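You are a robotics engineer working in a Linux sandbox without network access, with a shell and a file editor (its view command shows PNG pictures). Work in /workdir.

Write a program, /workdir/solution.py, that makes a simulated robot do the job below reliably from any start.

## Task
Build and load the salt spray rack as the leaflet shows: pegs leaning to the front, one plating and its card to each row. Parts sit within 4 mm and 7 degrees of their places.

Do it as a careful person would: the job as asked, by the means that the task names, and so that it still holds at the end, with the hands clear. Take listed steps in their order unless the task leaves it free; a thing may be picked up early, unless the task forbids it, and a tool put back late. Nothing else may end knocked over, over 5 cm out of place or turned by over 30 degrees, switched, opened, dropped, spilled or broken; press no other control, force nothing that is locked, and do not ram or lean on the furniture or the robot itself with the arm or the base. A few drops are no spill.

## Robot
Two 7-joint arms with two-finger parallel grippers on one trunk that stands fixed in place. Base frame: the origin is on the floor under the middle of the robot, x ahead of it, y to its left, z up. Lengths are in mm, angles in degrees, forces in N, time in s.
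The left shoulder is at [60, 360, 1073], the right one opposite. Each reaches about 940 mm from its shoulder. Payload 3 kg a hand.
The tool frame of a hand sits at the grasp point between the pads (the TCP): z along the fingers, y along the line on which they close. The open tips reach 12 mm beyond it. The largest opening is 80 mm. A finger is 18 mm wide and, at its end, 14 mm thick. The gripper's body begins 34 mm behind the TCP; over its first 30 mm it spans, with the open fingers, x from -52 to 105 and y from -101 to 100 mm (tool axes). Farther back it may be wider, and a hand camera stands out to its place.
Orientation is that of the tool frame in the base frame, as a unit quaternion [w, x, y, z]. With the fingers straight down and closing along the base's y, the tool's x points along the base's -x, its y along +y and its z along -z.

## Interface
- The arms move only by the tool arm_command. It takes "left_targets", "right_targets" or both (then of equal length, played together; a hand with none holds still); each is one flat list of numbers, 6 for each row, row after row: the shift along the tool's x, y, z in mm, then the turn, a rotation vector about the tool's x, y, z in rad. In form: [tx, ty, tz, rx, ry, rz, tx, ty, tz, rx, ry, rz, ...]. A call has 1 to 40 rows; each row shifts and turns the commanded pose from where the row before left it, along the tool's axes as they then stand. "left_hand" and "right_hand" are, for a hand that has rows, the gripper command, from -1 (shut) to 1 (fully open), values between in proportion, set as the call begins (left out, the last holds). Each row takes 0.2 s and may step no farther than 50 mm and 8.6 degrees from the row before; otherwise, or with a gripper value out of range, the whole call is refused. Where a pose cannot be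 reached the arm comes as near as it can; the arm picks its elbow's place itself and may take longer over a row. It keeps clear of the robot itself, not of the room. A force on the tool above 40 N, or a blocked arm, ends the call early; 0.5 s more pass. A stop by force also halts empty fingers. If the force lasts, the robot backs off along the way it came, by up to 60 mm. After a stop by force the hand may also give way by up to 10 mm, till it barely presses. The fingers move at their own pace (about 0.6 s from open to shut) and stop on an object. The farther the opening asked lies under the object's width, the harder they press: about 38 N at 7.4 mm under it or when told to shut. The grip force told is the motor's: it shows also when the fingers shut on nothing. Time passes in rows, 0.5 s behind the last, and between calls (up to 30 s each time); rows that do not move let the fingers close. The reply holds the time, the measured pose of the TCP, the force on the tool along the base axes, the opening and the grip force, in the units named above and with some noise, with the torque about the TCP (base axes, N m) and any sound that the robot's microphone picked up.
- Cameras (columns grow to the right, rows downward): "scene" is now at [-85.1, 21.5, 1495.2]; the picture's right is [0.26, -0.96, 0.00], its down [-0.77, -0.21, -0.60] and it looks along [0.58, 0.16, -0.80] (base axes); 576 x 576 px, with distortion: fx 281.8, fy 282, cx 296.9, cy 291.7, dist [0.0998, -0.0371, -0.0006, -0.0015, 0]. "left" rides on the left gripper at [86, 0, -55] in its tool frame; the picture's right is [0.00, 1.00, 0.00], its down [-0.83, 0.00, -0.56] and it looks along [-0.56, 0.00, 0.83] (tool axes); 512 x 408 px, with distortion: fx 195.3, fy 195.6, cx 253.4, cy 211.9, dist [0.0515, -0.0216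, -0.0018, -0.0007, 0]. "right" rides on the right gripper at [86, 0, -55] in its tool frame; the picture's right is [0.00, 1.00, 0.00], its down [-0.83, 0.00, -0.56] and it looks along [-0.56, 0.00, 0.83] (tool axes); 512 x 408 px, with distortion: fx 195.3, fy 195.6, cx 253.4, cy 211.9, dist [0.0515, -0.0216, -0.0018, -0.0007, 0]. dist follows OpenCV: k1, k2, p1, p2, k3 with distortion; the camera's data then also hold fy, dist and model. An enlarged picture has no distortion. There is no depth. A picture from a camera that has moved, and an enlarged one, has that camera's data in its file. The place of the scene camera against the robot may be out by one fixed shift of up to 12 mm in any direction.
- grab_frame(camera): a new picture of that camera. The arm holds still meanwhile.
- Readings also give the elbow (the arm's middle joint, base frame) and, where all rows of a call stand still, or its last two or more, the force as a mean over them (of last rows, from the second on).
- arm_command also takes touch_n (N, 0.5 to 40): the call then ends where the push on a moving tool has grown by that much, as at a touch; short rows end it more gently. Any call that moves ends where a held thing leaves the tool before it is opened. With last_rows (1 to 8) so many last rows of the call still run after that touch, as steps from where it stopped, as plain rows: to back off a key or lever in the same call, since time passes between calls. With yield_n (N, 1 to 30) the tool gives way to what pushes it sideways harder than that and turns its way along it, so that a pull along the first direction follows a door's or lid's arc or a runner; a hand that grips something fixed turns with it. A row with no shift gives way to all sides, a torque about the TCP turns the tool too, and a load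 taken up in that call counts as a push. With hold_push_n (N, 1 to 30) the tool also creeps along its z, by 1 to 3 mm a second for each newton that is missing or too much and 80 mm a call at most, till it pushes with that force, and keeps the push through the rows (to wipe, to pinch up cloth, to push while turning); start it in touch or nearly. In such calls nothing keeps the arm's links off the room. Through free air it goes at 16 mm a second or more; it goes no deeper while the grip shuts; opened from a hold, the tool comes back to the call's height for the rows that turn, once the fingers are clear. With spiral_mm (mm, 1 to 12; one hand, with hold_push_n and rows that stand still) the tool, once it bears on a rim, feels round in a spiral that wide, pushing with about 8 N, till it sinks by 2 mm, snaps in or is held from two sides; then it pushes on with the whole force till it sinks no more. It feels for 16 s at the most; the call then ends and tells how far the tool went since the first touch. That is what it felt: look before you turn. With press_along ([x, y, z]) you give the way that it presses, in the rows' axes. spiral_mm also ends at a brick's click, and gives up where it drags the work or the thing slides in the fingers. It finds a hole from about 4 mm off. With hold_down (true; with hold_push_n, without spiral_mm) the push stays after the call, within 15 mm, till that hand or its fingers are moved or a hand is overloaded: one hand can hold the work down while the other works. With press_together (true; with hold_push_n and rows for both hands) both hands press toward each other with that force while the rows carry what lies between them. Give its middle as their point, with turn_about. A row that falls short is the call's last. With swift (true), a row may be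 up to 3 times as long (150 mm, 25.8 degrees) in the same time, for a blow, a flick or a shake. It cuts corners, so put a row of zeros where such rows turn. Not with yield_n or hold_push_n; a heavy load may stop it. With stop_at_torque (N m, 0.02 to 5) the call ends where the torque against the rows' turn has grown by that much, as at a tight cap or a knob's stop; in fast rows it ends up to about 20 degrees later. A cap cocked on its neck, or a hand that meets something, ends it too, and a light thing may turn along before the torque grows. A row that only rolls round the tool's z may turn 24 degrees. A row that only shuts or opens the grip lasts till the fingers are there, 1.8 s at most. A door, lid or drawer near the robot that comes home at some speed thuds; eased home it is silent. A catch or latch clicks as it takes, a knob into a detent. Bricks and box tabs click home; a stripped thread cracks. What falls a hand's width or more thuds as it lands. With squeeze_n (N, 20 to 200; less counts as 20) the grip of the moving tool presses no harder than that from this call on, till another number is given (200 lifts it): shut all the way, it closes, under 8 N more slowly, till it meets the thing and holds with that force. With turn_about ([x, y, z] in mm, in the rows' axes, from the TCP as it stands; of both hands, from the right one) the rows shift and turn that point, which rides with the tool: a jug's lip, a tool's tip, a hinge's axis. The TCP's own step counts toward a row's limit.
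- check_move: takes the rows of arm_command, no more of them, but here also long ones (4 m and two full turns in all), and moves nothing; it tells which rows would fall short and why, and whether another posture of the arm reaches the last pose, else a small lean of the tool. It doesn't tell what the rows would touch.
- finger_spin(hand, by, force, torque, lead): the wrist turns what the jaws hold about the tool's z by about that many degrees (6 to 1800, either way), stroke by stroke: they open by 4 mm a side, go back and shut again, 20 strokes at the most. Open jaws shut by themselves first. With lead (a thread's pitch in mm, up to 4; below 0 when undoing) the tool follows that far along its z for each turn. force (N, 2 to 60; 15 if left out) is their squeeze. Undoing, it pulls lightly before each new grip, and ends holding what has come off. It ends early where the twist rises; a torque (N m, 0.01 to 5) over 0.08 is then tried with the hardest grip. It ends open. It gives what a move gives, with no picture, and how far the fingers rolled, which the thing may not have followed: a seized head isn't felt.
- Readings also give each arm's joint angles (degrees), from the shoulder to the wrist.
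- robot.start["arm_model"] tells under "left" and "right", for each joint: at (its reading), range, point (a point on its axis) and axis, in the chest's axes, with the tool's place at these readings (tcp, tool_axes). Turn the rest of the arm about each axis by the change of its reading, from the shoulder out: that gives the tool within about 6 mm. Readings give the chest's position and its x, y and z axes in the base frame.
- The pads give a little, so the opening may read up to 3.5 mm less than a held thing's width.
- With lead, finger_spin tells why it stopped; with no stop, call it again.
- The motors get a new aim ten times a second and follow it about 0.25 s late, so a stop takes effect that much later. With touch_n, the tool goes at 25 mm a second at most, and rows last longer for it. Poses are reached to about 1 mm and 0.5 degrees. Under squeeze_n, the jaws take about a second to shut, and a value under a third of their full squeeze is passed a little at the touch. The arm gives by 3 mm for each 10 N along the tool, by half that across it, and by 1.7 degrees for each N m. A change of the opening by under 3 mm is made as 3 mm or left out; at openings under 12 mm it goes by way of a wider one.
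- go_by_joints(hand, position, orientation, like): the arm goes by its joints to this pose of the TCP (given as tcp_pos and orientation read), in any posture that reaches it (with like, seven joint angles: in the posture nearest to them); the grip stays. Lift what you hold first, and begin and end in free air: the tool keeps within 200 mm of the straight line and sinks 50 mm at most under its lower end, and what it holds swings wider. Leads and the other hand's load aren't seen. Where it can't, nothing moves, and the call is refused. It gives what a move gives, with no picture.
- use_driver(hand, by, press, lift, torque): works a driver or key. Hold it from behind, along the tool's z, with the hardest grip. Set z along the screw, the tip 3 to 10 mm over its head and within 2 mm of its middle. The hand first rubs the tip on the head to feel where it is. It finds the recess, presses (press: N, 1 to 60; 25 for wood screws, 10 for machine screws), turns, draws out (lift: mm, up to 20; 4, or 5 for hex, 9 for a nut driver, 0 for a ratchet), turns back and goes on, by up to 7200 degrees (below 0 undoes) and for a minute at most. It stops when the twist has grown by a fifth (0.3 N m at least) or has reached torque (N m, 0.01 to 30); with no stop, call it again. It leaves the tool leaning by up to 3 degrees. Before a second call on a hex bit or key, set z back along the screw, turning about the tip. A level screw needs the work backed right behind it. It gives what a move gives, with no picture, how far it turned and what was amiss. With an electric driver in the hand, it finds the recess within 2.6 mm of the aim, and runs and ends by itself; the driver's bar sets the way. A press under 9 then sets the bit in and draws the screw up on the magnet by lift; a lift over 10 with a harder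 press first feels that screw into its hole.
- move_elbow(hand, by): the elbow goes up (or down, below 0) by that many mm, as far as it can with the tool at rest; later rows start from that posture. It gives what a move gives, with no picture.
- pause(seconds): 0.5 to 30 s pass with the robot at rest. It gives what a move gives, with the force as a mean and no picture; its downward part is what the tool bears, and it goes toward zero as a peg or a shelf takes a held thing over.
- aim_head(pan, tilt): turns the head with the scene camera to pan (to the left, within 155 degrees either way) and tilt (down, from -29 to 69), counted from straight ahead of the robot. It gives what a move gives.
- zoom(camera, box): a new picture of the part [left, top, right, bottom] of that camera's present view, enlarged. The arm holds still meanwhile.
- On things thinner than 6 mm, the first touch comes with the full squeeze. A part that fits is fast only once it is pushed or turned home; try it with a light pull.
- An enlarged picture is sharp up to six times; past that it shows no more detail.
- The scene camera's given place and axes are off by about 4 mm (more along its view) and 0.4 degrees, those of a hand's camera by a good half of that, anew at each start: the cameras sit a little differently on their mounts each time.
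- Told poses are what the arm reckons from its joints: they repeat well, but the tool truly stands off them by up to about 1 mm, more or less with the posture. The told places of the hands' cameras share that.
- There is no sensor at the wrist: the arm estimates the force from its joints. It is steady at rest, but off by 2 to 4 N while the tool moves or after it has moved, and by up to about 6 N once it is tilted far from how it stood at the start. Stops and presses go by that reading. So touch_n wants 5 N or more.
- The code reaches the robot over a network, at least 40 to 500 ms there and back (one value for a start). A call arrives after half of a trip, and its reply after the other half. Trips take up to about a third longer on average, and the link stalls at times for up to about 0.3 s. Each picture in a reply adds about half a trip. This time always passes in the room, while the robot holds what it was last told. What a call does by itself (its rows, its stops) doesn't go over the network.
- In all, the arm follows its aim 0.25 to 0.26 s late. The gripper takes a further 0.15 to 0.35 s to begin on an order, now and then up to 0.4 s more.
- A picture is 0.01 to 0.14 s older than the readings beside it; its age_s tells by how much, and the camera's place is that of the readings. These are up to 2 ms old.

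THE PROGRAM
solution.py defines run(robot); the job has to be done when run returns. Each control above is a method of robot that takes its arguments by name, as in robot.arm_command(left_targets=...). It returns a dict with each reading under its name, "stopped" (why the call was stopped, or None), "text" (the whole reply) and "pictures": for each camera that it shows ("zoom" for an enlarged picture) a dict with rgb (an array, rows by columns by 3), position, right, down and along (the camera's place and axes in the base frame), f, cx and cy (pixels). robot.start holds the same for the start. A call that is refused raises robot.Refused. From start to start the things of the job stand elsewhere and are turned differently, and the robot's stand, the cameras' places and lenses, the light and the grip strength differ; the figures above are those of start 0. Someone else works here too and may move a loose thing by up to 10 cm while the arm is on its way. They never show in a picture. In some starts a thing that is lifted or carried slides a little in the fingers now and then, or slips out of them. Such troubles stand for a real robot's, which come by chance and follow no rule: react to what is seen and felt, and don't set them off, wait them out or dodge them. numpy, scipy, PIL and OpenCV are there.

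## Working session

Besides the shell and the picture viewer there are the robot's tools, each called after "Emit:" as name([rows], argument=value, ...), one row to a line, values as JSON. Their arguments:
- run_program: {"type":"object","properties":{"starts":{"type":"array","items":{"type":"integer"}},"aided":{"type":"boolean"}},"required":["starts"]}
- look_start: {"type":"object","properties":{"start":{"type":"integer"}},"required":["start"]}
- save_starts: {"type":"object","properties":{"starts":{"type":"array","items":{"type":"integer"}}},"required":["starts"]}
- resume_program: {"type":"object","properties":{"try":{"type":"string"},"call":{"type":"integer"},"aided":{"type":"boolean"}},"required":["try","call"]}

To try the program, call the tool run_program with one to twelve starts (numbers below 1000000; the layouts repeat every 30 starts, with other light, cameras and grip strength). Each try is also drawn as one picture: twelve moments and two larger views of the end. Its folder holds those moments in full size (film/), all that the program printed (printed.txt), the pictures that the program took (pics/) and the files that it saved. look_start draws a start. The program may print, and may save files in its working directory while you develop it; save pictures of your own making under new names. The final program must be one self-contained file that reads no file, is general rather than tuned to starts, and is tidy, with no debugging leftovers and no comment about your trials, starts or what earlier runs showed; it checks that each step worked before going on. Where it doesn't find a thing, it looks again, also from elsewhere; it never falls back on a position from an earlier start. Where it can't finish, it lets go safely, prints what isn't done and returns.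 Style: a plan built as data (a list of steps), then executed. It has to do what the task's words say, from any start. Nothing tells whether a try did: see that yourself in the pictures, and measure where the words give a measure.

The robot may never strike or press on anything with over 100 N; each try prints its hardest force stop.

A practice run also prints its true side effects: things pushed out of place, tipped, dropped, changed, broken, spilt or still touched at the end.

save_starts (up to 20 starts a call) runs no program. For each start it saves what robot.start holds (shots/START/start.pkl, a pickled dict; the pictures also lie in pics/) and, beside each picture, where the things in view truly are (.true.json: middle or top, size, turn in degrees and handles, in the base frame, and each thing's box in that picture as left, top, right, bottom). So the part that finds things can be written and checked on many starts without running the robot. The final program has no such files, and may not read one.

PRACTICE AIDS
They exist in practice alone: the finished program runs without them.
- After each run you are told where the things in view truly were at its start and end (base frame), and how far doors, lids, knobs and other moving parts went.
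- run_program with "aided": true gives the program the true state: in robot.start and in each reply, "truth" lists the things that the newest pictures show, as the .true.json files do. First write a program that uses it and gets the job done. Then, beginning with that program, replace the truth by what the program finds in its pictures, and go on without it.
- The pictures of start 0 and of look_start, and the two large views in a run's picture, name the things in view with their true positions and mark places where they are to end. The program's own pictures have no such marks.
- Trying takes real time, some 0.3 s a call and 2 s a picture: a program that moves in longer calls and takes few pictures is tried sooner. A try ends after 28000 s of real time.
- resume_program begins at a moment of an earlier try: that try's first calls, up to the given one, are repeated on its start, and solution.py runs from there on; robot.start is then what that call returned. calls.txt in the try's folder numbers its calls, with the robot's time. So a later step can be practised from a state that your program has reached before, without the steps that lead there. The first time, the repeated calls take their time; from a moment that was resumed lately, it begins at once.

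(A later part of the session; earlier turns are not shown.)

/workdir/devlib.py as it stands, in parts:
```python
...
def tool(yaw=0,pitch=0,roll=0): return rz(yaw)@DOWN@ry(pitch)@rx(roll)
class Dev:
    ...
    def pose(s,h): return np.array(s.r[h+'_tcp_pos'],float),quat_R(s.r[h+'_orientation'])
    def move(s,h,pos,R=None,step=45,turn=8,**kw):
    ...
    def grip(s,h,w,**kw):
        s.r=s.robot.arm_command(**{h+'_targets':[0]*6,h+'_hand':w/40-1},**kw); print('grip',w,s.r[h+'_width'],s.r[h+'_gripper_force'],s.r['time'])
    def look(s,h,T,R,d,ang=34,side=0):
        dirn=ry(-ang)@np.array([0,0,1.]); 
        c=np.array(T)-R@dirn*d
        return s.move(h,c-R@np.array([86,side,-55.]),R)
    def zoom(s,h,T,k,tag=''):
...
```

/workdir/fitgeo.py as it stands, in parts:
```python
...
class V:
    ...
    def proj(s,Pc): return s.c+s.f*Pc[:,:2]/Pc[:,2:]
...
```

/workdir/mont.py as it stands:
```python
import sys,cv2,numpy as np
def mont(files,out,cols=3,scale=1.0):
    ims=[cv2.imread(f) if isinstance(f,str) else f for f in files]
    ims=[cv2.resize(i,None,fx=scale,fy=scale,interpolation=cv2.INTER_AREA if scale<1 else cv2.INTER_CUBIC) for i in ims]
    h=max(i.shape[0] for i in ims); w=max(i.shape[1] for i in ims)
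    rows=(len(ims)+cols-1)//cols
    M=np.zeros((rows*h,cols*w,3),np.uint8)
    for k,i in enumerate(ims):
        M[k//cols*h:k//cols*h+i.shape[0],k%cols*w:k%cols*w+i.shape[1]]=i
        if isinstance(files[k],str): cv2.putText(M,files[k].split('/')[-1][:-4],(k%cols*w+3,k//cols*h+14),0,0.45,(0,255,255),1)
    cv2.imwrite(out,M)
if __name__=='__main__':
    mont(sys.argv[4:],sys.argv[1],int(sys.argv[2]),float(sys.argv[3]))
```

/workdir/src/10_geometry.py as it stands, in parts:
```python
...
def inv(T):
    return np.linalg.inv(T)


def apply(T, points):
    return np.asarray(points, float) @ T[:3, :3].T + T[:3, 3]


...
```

View /workdir/pics/m.png

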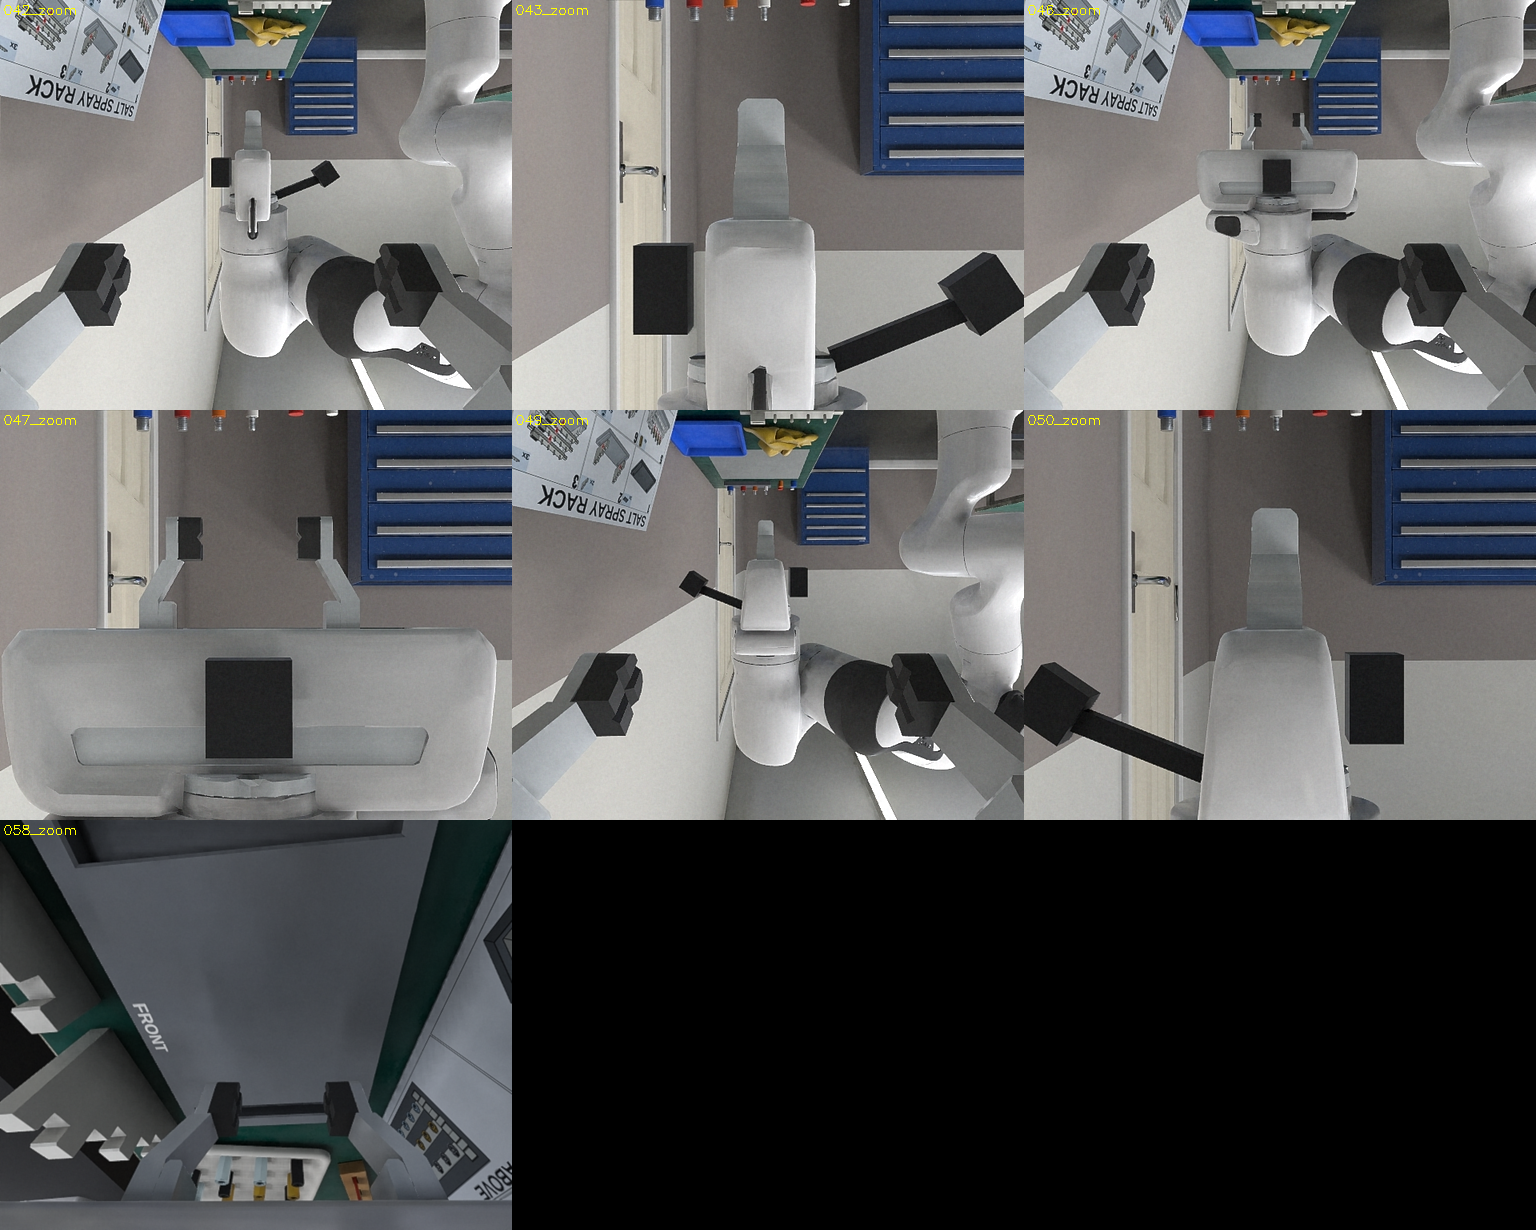

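```bash
cd /workdir && python3 mont.py pics/m.png 4 0.75 runs/007_start{0,1,2,3,4,5,6,7,8,9}/pics/004_zoom.png runs/007_start3/pics/006_zoom.png runs/007_start3/pics/007_zoom.png
```

```text
(no output)
```

View /workdir/pics/m.png

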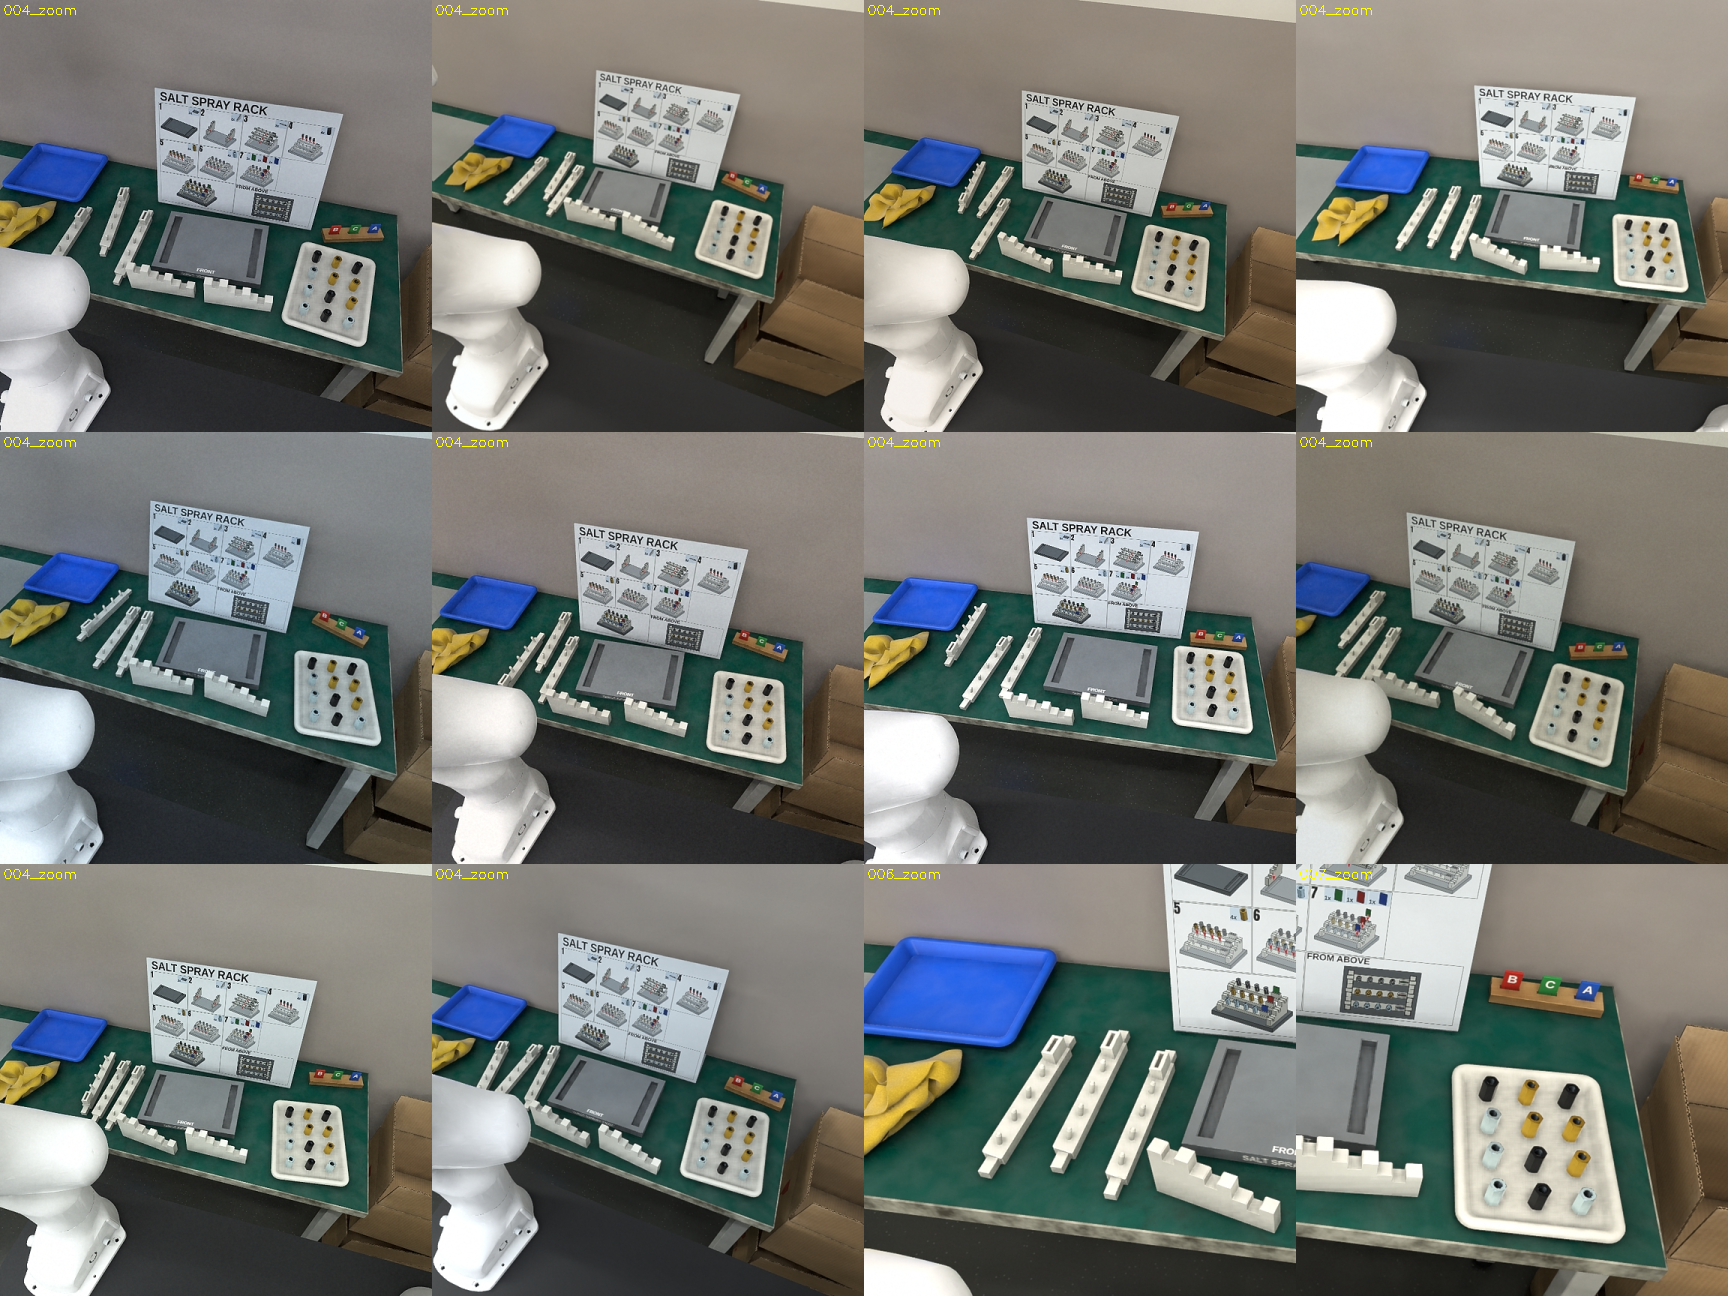

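```bash
cd /workdir && cat > col.py <<'E'
exec(open('fitgeo.py').read())
import re,pickle
def truth(s): return json.load(open(glob.glob(f'shots/{s}/pics/*scene*.true.json')[0]))['things']
def at(v,p,r=2):
    u=v.proj(apply(inv(v.T),[p]))[0].round().astype(int)
    if not(r<u[0]<v.im.shape[1]-r and r<u[1]<v.im.shape[0]-r): return None
    return np.median(v.im[u[1]-r:u[1]+r+1,u[0]-r:u[0]+r+1].reshape(-1,3),0)[::-1]
for s in range(10):
    t=truth(s); b=[x for x in t if 'base' in x['name']][0]
    out=[]
    for k in(4,5,6,7):
        v=V(f'runs/007_start{s}/pics/00{k}_zoom'); c=at(v,[b['centre'][0],b['centre'][1]+(60 if k==6 else -60 if k==7 else 0),772]); 
        im=v.im.reshape(-1,3)[:,::-1].astype(float); g=im[(im[:,1]>1.4*im[:,0])&(im[:,1]>im[:,2])]
        out.append(f'{c} g{np.median(g,0)}')
    print(s,*out)
for k in sorted(glob.glob('runs/006_start0/pics/*zoom.png'))[:20]:
    v=V(k[:-4]); im=v.im.reshape(-1,3)[:,::-1].astype(float); g=im[(im[:,1]>1.4*im[:,0])&(im[:,1]>im[:,2])]
    print(k[-12:],at(v,[446,163,772]),np.median(g,0) if len(g) else None,im.mean(0),np.percentile(im,98,axis=0))
E
python3 col.py; python3 mont.py pics/m.png 6 0.6 $(ls runs/006_start0/pics/*zoom.png | sed -n '1,3p;8,10p;20,22p;38,49p')
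```

```text
0 [108. 114. 120.] g[23. 56. 51.] [108. 113. 120.] g[26. 59. 54.] [106. 113. 119.] g[23. 56. 50.] None g[25. 59. 52.]
1 [134. 136. 133.] g[31. 69. 57.] [134. 136. 133.] g[31. 71. 59.] [136. 139. 136.] g[30. 69. 57.] [137. 138. 135.] g[31. 71. 58.]
2 [119. 121. 118.] g[28. 63. 52.] [119. 121. 118.] g[29. 64. 53.] [119. 121. 118.] g[28. 65. 53.] [119. 121. 118.] g[29. 64. 52.]
3 [140. 144. 144.] g[34. 76. 64.] [139. 144. 143.] g[35. 78. 66.] [140. 146. 146.] g[34. 76. 65.] [138. 143. 143.] g[35. 78. 66.]
4 [106. 120. 133.] g[24. 63. 58.] [106. 121. 133.] g[25. 64. 60.] [106. 121. 132.] g[24. 63. 59.] [110. 123. 135.] g[25. 64. 60.]
5 [123. 127. 129.] g[26. 64. 55.] [123. 127. 130.] g[28. 66. 57.] [124. 128. 131.] g[26. 63. 54.] [129. 133. 135.] g[29. 67. 58.]
6 [129. 136. 142.] g[31. 73. 65.] [131. 138. 144.] g[32. 72. 65.] [130. 136. 142.] g[32. 75. 67.] [135. 141. 147.] g[33. 73. 65.]
7 [113. 118. 114.] g[25. 57. 46.] [113. 117. 113.] g[26. 59. 48.] [111. 115. 111.] g[24. 57. 46.] [115. 119. 114.] g[26. 59. 48.]
8 [128. 137. 138.] g[28. 69. 59.] [129. 138. 140.] g[29. 70. 60.] [120. 128. 130.] g[24. 61. 52.] [132. 142. 142.] g[31. 74. 63.]
9 [116. 124. 130.] g[25. 60. 54.] [115. 124. 130.] g[27. 64. 57.] [113. 122. 127.] g[26. 61. 54.] [120. 128. 134.] g[27. 63. 57.]
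003_zoom.png [ 90.  95. 102.] [18. 44. 41.] [81.39 91.79 94.49] [204. 205. 205.]
005_zoom.png [102. 107. 116.] [19. 46. 43.] [75.03 85.41 88.82] [196. 201. 210.]
008_zoom.png [101. 107. 115.] [21. 50. 47.] [81.46 90.98 94.38] [180. 182. 184.]
010_zoom.png [109. 115. 124.] [22. 47. 44.] [83.9  93.26 96.44] [203. 204. 203.]
013_zoom.png [104. 110. 118.] [23. 48. 45.] [86.09 94.26 97.76] [192. 194. 199.]
015_zoom.png None [19. 47. 44.] [64.74 75.1  79.22] [ 96. 101. 108.]
016_zoom.png None [19. 45. 41.] [71.32 79.72 83.96] [201. 206. 215.]
019_zoom.png [ 97. 102. 110.] [24. 53. 49.] [69.81 81.24 81.11] [158. 158. 158.]
020_zoom.png None [23. 46. 43.] [111.58 116.79 115.86] [182. 183. 182.]
021_zoom.png None [21. 42. 38.] [75.41 82.07 81.55] [154. 154. 153.]
023_zoom.png None [19. 50. 46.] [60.67 72.15 72.16] [188. 189. 188.]
024_zoom.png None [24. 55. 51.] [80.66 97.05 94.99] [214. 214. 214.]
025_zoom.png None [17. 49. 44.] [48.14 67.89 65.37] [192. 192. 192.]
028_zoom.png [ 89.  93. 101.] [21. 48. 45.] [62.11 70.83 71.12] [179. 180. 179.]
029_zoom.png None [23. 46. 43.] [82.76 91.46 91.01] [184. 185. 184.]
030_zoom.png None [21. 53. 48.] [70.92 83.84 82.59] [184. 184. 184.]
032_zoom.png None [25. 54. 50.] [66.23 75.91 75.69] [185. 186. 185.]
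033_zoom.png None [23. 54. 50.] [70.16 85.28 82.98] [177. 178. 178.]
035_zoom.png None [18. 39. 36.] [56.95 66.61 65.62] [143. 143. 142.]
038_zoom.png None [24. 56. 51.] [60.75 78.79 79.19] [191. 188. 200.]
```

View /workdir/pics/m.png

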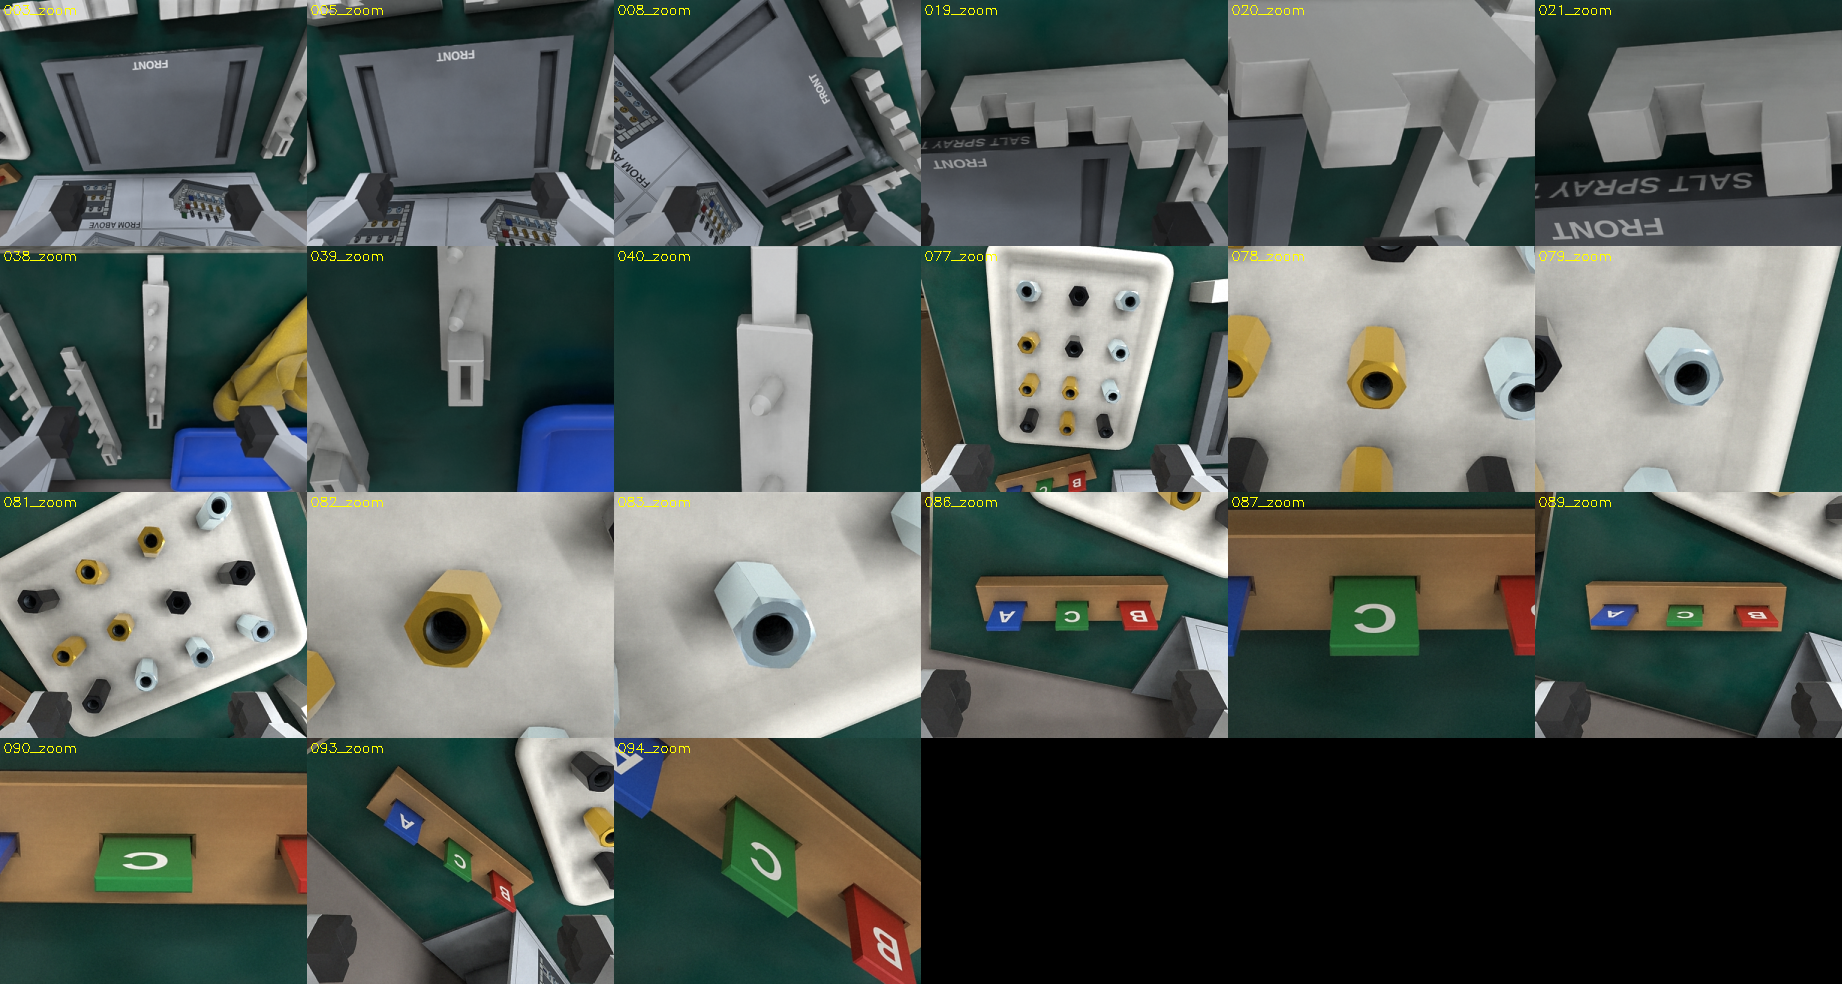

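```bash
cd /workdir && python3 mont.py pics/m.png 3 1.1 $(ls runs/006_start0/pics/*zoom.png | sed -n '32,37p'); grep -n "" runs/006_start0/printed.txt | tail -12
```

```text
69:zoom nuts (410, 512, 3) 1178.9 425.0 224.1
70:zoom nuts (410, 512, 3) 1180.7 -23.5 73.9
71:move right [ 542.5 -184.2  883.2] err [-0.1 -0.5  0.6] [-0.43 -0.18  0.51] None [5.8, 12.0, 13.8, 134.9, -4.4, 33.4, 5.4] 85.8
72:zoom cards (410, 512, 3) 436.2 255.4 162.8
73:zoom cards (410, 512, 3) 1173.9 255.1 90.3
74:move right [ 620.1 -158.9  878.1] err [-37.3  -7.1   2.2] [ 0.33 -8.77  0.06] stopped in row 4 (right hand): the arm was blocked (hand on something outside); the commanded pose is now the measured one [8.1, 25.4, 13.0, 111.6, -5.9, 60.1, 6.3] 88.8
75:zoom cards (410, 512, 3) 436.2 265.4 182.9
76:zoom cards (410, 512, 3) 1175.2 282.8 145.8
77:move right [ 561.7 -207.9  883.2] err [-0.   0.1 -0. ] [ 0.2   0.11 -0.26] None [-1.9, 13.9, 18.4, 132.6, -8.2, 34.4, -37.5] 91.4
78:zoom cards (410, 512, 3) 436.2 255.4 161.3
79:zoom cards (410, 512, 3) 1173.9 255.1 86.2
80:83.86751794815063
```

View /workdir/pics/m.png

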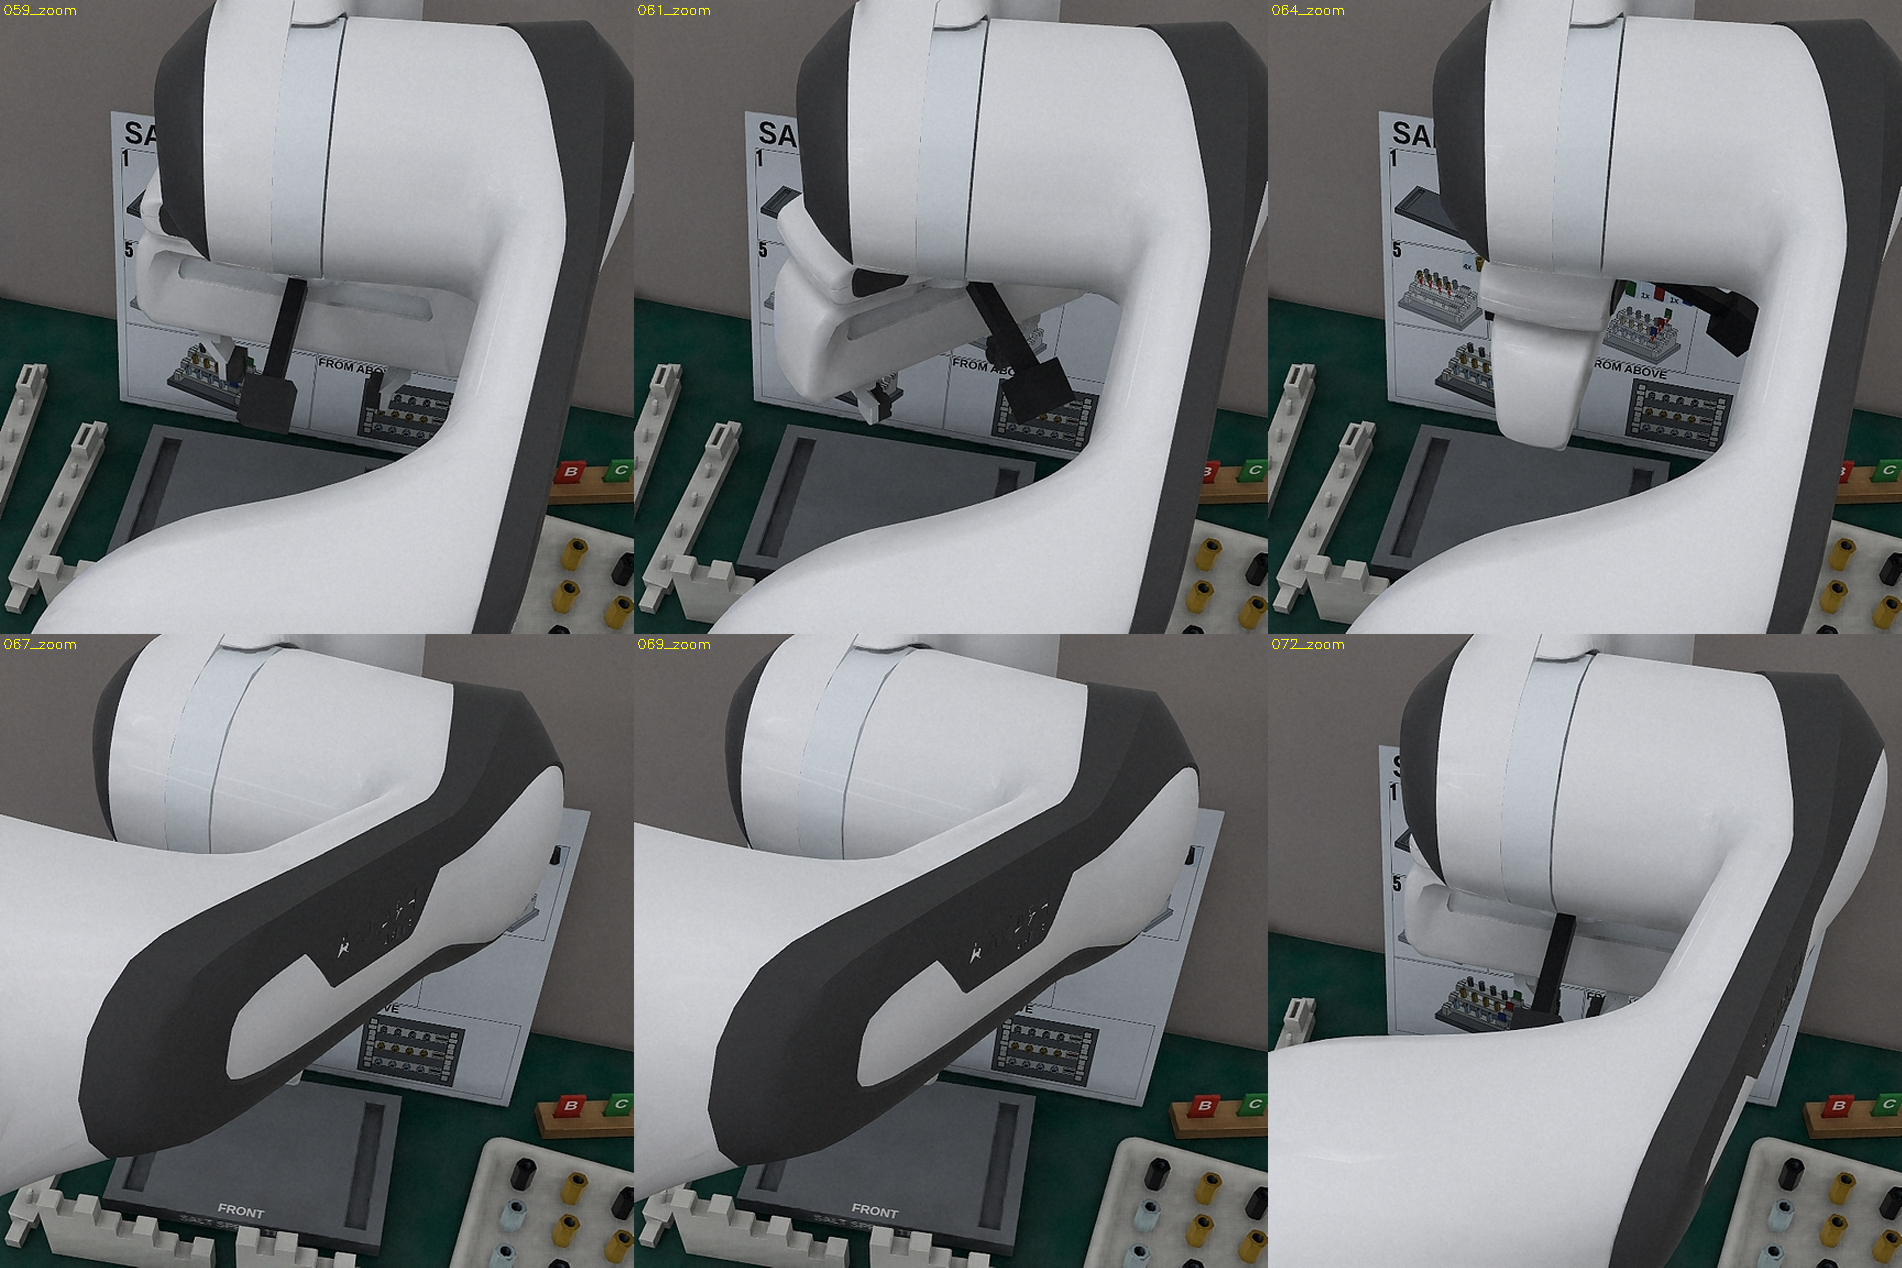

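```bash
cd /workdir && cat > body.py <<'E'
def run(robot):
    D=Dev(robot)
    np.set_printoptions(precision=2,suppress=True)
    B=[446,163,772]
    for h,park in(('left',[330,700,1130]),('right',[350,-520,1130])):
        for yaw,pitch,d in((0,0,230),(70,10,230),(-70,10,230),(0,25,250),(-60,-5,200)):
            D.look(h,B,tool(yaw,pitch),d); D.grip(h,80); D.zoom(h,B,1.3)
        D.move(h,[446,163,860],tool(-90 if h=='left' else 90,30))
        for w,k in((80,1.7),(50,2.4),(24,3.5),(8,4.5)):
            D.grip(h,w); p,R=D.pose(h); z=D.zoom(h,p,k); print(h,p,D.r[h+'_orientation'],D.r[h+'_width'],z['position'])
        D.move(h,[400,163,1050],tool(0,0)); 
        if h=='left': D.move(h,park,tool(40,0))
    h='right'
    def z(k=4):
        p,R=D.pose(h); D.zoom(h,p+R@[0,0,8],k)
    D.move(h,[382,-81,900],tool(-5,0)); D.grip(h,28); D.move(h,[382,-81,800]); r=D.move(h,[382,-81,779],touch_n=8); print(r['stopped']); z()
    D.grip(h,0); z(); D.move(h,[382,-81,830]); z(); r=D.move(h,[382,-81,776],touch_n=8); print(r['stopped'],r[h+'_tcp_pos'],r[h+'_contact_force']); D.grip(h,28); D.move(h,[382,-81,900])
    # across corners
    D.move(h,[332,-77,900],tool(25,0)); D.move(h,[332,-77,800]); r=D.move(h,[333,-76,779],touch_n=8); z(); D.grip(h,0); z(); D.move(h,[333,-76,830]); z(); r=D.move(h,[333,-76,776],touch_n=8); print(r['stopped'],r[h+'_tcp_pos']); D.grip(h,28); D.move(h,[333,-76,900])
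    for (x,y),w in(((568,-124),22),((599,-219),0)):
        D.move(h,[x,y,900],tool(18,0)); D.grip(h,34); D.move(h,[x,y,815]); r=D.move(h,[x,y,792],touch_n=8); print(r['stopped']); z()
        D.grip(h,w); z(); D.move(h,[x,y,830]); z(); print(D.r[h+'_width'],D.r[h+'_gripper_force']); r=D.move(h,[x,y,789],touch_n=8); print(r['stopped'],r[h+'_tcp_pos']); D.grip(h,34); D.move(h,[x,y,850]); D.zoom(h,[x,y,780],4)
    print(r['text'])
E
cat devlib.py body.py > solution.py
```

```text
(no output)
```

Emit:
run_program(starts=[0])

```text
start 0: the program ran to its end; ended at 129 s after 100 calls; force stops 0; side effects: none; picture: runs/010_start0/film.png
truly, at the start (base frame, mm): grey rack base middle [446.0, 163.0, 761.0], turned -86.0 degrees; stepped rack end middle [306.0, 242.0, 790.0], turned 5.0 degrees; stepped rack end middle [316.0, 68.0, 790.0], turned 6.0 degrees; peg bar middle [406.0, 355.0, 768.0], turned 1.0 degrees; silver test nut middle [382.0, -81.0, 768.0], turned -95.0 degrees; silver test nut middle [332.0, -77.0, 768.0], turned -95.0 degrees; silver test nut middle [324.0, -172.0, 768.0], turned -95.0 degrees; silver test nut middle [431.0, -85.0, 768.0], turned -95.0 degrees; blue lot card middle [599.0, -219.0, 775.0], turned -72.0 degrees; peg bar middle [471.0, 436.0, 768.0], turned 8.0 degrees; gold test nut middle [423.0, -181.0, 768.0], turned -95.0 degrees; gold test nut middle [374.0, -177.0, 768.0], turned -95.0 degrees; gold test nut middle [477.0, -137.0, 768.0], turned -95.0 degrees; gold test nut middle [427.0, -133.0, 768.0], turned -95.0 degrees; red lot card middle [568.0, -124.0, 775.0], turned -72.0 degrees; peg bar middle [372.0, 521.0, 768.0], turned 0.0 degrees
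truly, at the end (base frame, mm): grey rack base middle [446.0, 163.0, 761.0], turned -86.0 degrees; stepped rack end middle [306.0, 242.0, 790.0], turned 5.0 degrees; stepped rack end middle [316.0, 68.0, 790.0], turned 6.0 degrees; peg bar middle [406.0, 355.0, 768.0], turned 1.0 degrees; silver test nut middle [383.0, -80.0, 768.0], turned -95.0 degrees; silver test nut middle [332.0, -77.0, 768.0], turned -95.0 degrees; silver test nut middle [324.0, -172.0, 768.0], turned -95.0 degrees; silver test nut middle [431.0, -85.0, 768.0], turned -95.0 degrees; blue lot card middle [599.0, -220.0, 775.0], turned -71.0 degrees; peg bar middle [471.0, 436.0, 768.0], turned 8.0 degrees; gold test nut middle [423.0, -181.0, 768.0], turned -95.0 degrees; gold test nut middle [374.0, -177.0, 768.0], turned -95.0 degrees; gold test nut middle [477.0, -137.0, 768.0], turned -95.0 degrees; gold test nut middle [427.0, -133.0, 768.0], turned -95.0 degrees; red lot card middle [568.0, -124.0, 775.0], turned -72.0 degrees; peg bar middle [372.0, 521.0, 768.0], turned 0.0 degrees
.0 0.2 43.3
grip 80 80.0 0.1 49.1
grip 80 80.0 0.1 52.9
grip 80 80.0 0.1 56.9
grip 80 80.0 0.0 62.7
right [445.4 162.9 859.9] [-0.182, -0.68, 0.685, -0.186] 80.0 [444.9 115.8 949.9]
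grip 50 50.0 0.1 64.3
right [445.5 162.9 860. ] [-0.182, -0.68, 0.685, -0.186] 50.0 [444.9 115.8 949.9]
grip 24 24.0 0.2 66.2
right [445.5 162.9 860. ] [-0.182, -0.68, 0.685, -0.186] 24.0 [444.9 115.8 949.9]
grip 8 8.0 0.1 67.9
right [445.5 162.9 860. ] [-0.182, -0.68, 0.685, -0.186] 8.0 [444.9 115.8 949.9]
grip 28 28.0 0.0 74.8
None
grip 0 19.0 37.8 79.2
stopped in row 2 (right hand): the force on the tool changed by as much as was asked; the commanded pose now lies on the row's line, as far along as the tool got [382.5, -79.9, 779.1] [-1.8, 0.5, -0.6]
grip 28 28.0 0.0 85.6
grip 0 16.5 37.9 93.0
stopped in row 2 (right hand): the force on the tool changed by as much as was asked; the commanded pose now lies on the row's line, as far along as the tool got [333.4, -76.1, 778.9]
grip 28 27.5 0.1 99.1
grip 34 33.5 0.1 104.3
None
grip 22 23.8 8.1 108.6
23.8 8.0
stopped in row 1 (right hand): the force on the tool changed by as much as was asked; the commanded pose now lies on the row's line, as far along as the tool got [568.1, -123.9, 790.8]
grip 34 33.8 0.0 114.0
grip 34 33.8 0.0 117.7
None
grip 0 23.2 37.8 122.2
23.2 37.6
stopped in row 1 (right hand): the force on the tool changed by as much as was asked; the commanded pose now lies on the row's line, as far along as the tool got [599.2, -218.7, 800.7]
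grip 34 34.2 0.1 127.2
time: 126.1
left_tcp_pos: [330.5, 699.9, 1130.1]
left_orientation: [0.002, -0.341, 0.94, -0.001]
left_contact_force: [1.1, -1.1, -0.3]
left_moment: [0.19, 0.2, -0.08]
left_width: 8.0
left_gripper_force: 0.0
left_joint angles: [-17.2, -25.9, -30.1, 132.6, -13.2, 70.4, -0.3]
left_elbow: [-22.9, 377.8, 1388.0]
right_tcp_pos: [599.2, -218.7, 800.7]
right_orientation: [-0.001, -0.157, 0.988, -0.001]
right_contact_force: [-0.3, -0.9, 1.1]
right_moment: [0.21, -0.04, 0.14]
right_width: 23.2
right_gripper_force: 38.4
right_joint angles: [16.0, 28.2, -1.2, 124.8, 1.0, 27.1, -4.1]
right_elbow: [274.0, -300.0, 1313.1]
right joints allow a turn about the tool's z of: [160.0, -240.0]
chest position: [0.1, -0.1, 1072.9]
chest axes: [[1.0, 0.0, 0.0], [0.0, 1.0, 0.0], [0.0, 0.0, 1.0]]
head pan, tilt: [15.3, 53.3]
stopped in row 1 (right hand): the force on the tool changed by as much as was asked; the commanded pose now lies on the row's line, as far along as the tool got
```

```bash
cd /workdir && head -16 runs/010_start0/printed.txt; ls runs/010_start0/pics/*zoom.png | wc -l; python3 mont.py pics/m.png 4 0.9 $(ls runs/010_start0/pics/*zoom.png | sed -n '6,9p;19,32p')
```

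```text
grip 80 80.0 0.1 2.8
grip 80 80.0 0.1 6.6
grip 80 80.0 0.0 12.2
grip 80 80.0 0.0 16.0
grip 80 80.0 0.1 19.9
grip 80 80.0 0.1 23.1
left [446.  162.7 860.3] [-0.181, 0.682, 0.684, 0.183] 80.0 [445.3 209.7 949.8]
grip 50 50.0 0.1 24.8
left [446.  162.7 860.3] [-0.181, 0.682, 0.684, 0.183] 50.0 [445.3 209.7 949.8]
grip 24 24.0 0.1 26.4
left [446.  162.7 860.3] [-0.181, 0.682, 0.684, 0.183] 24.0 [445.3 209.7 949.8]
grip 8 8.0 0.1 28.1
left [446.  162.7 860.3] [-0.181, 0.682, 0.684, 0.183] 8.0 [445.3 209.7 949.8]
grip 80 80.0 0.1 39.5
grip 80 80.0 0.2 43.3
grip 80 80.0 0.1 49.1
32
```

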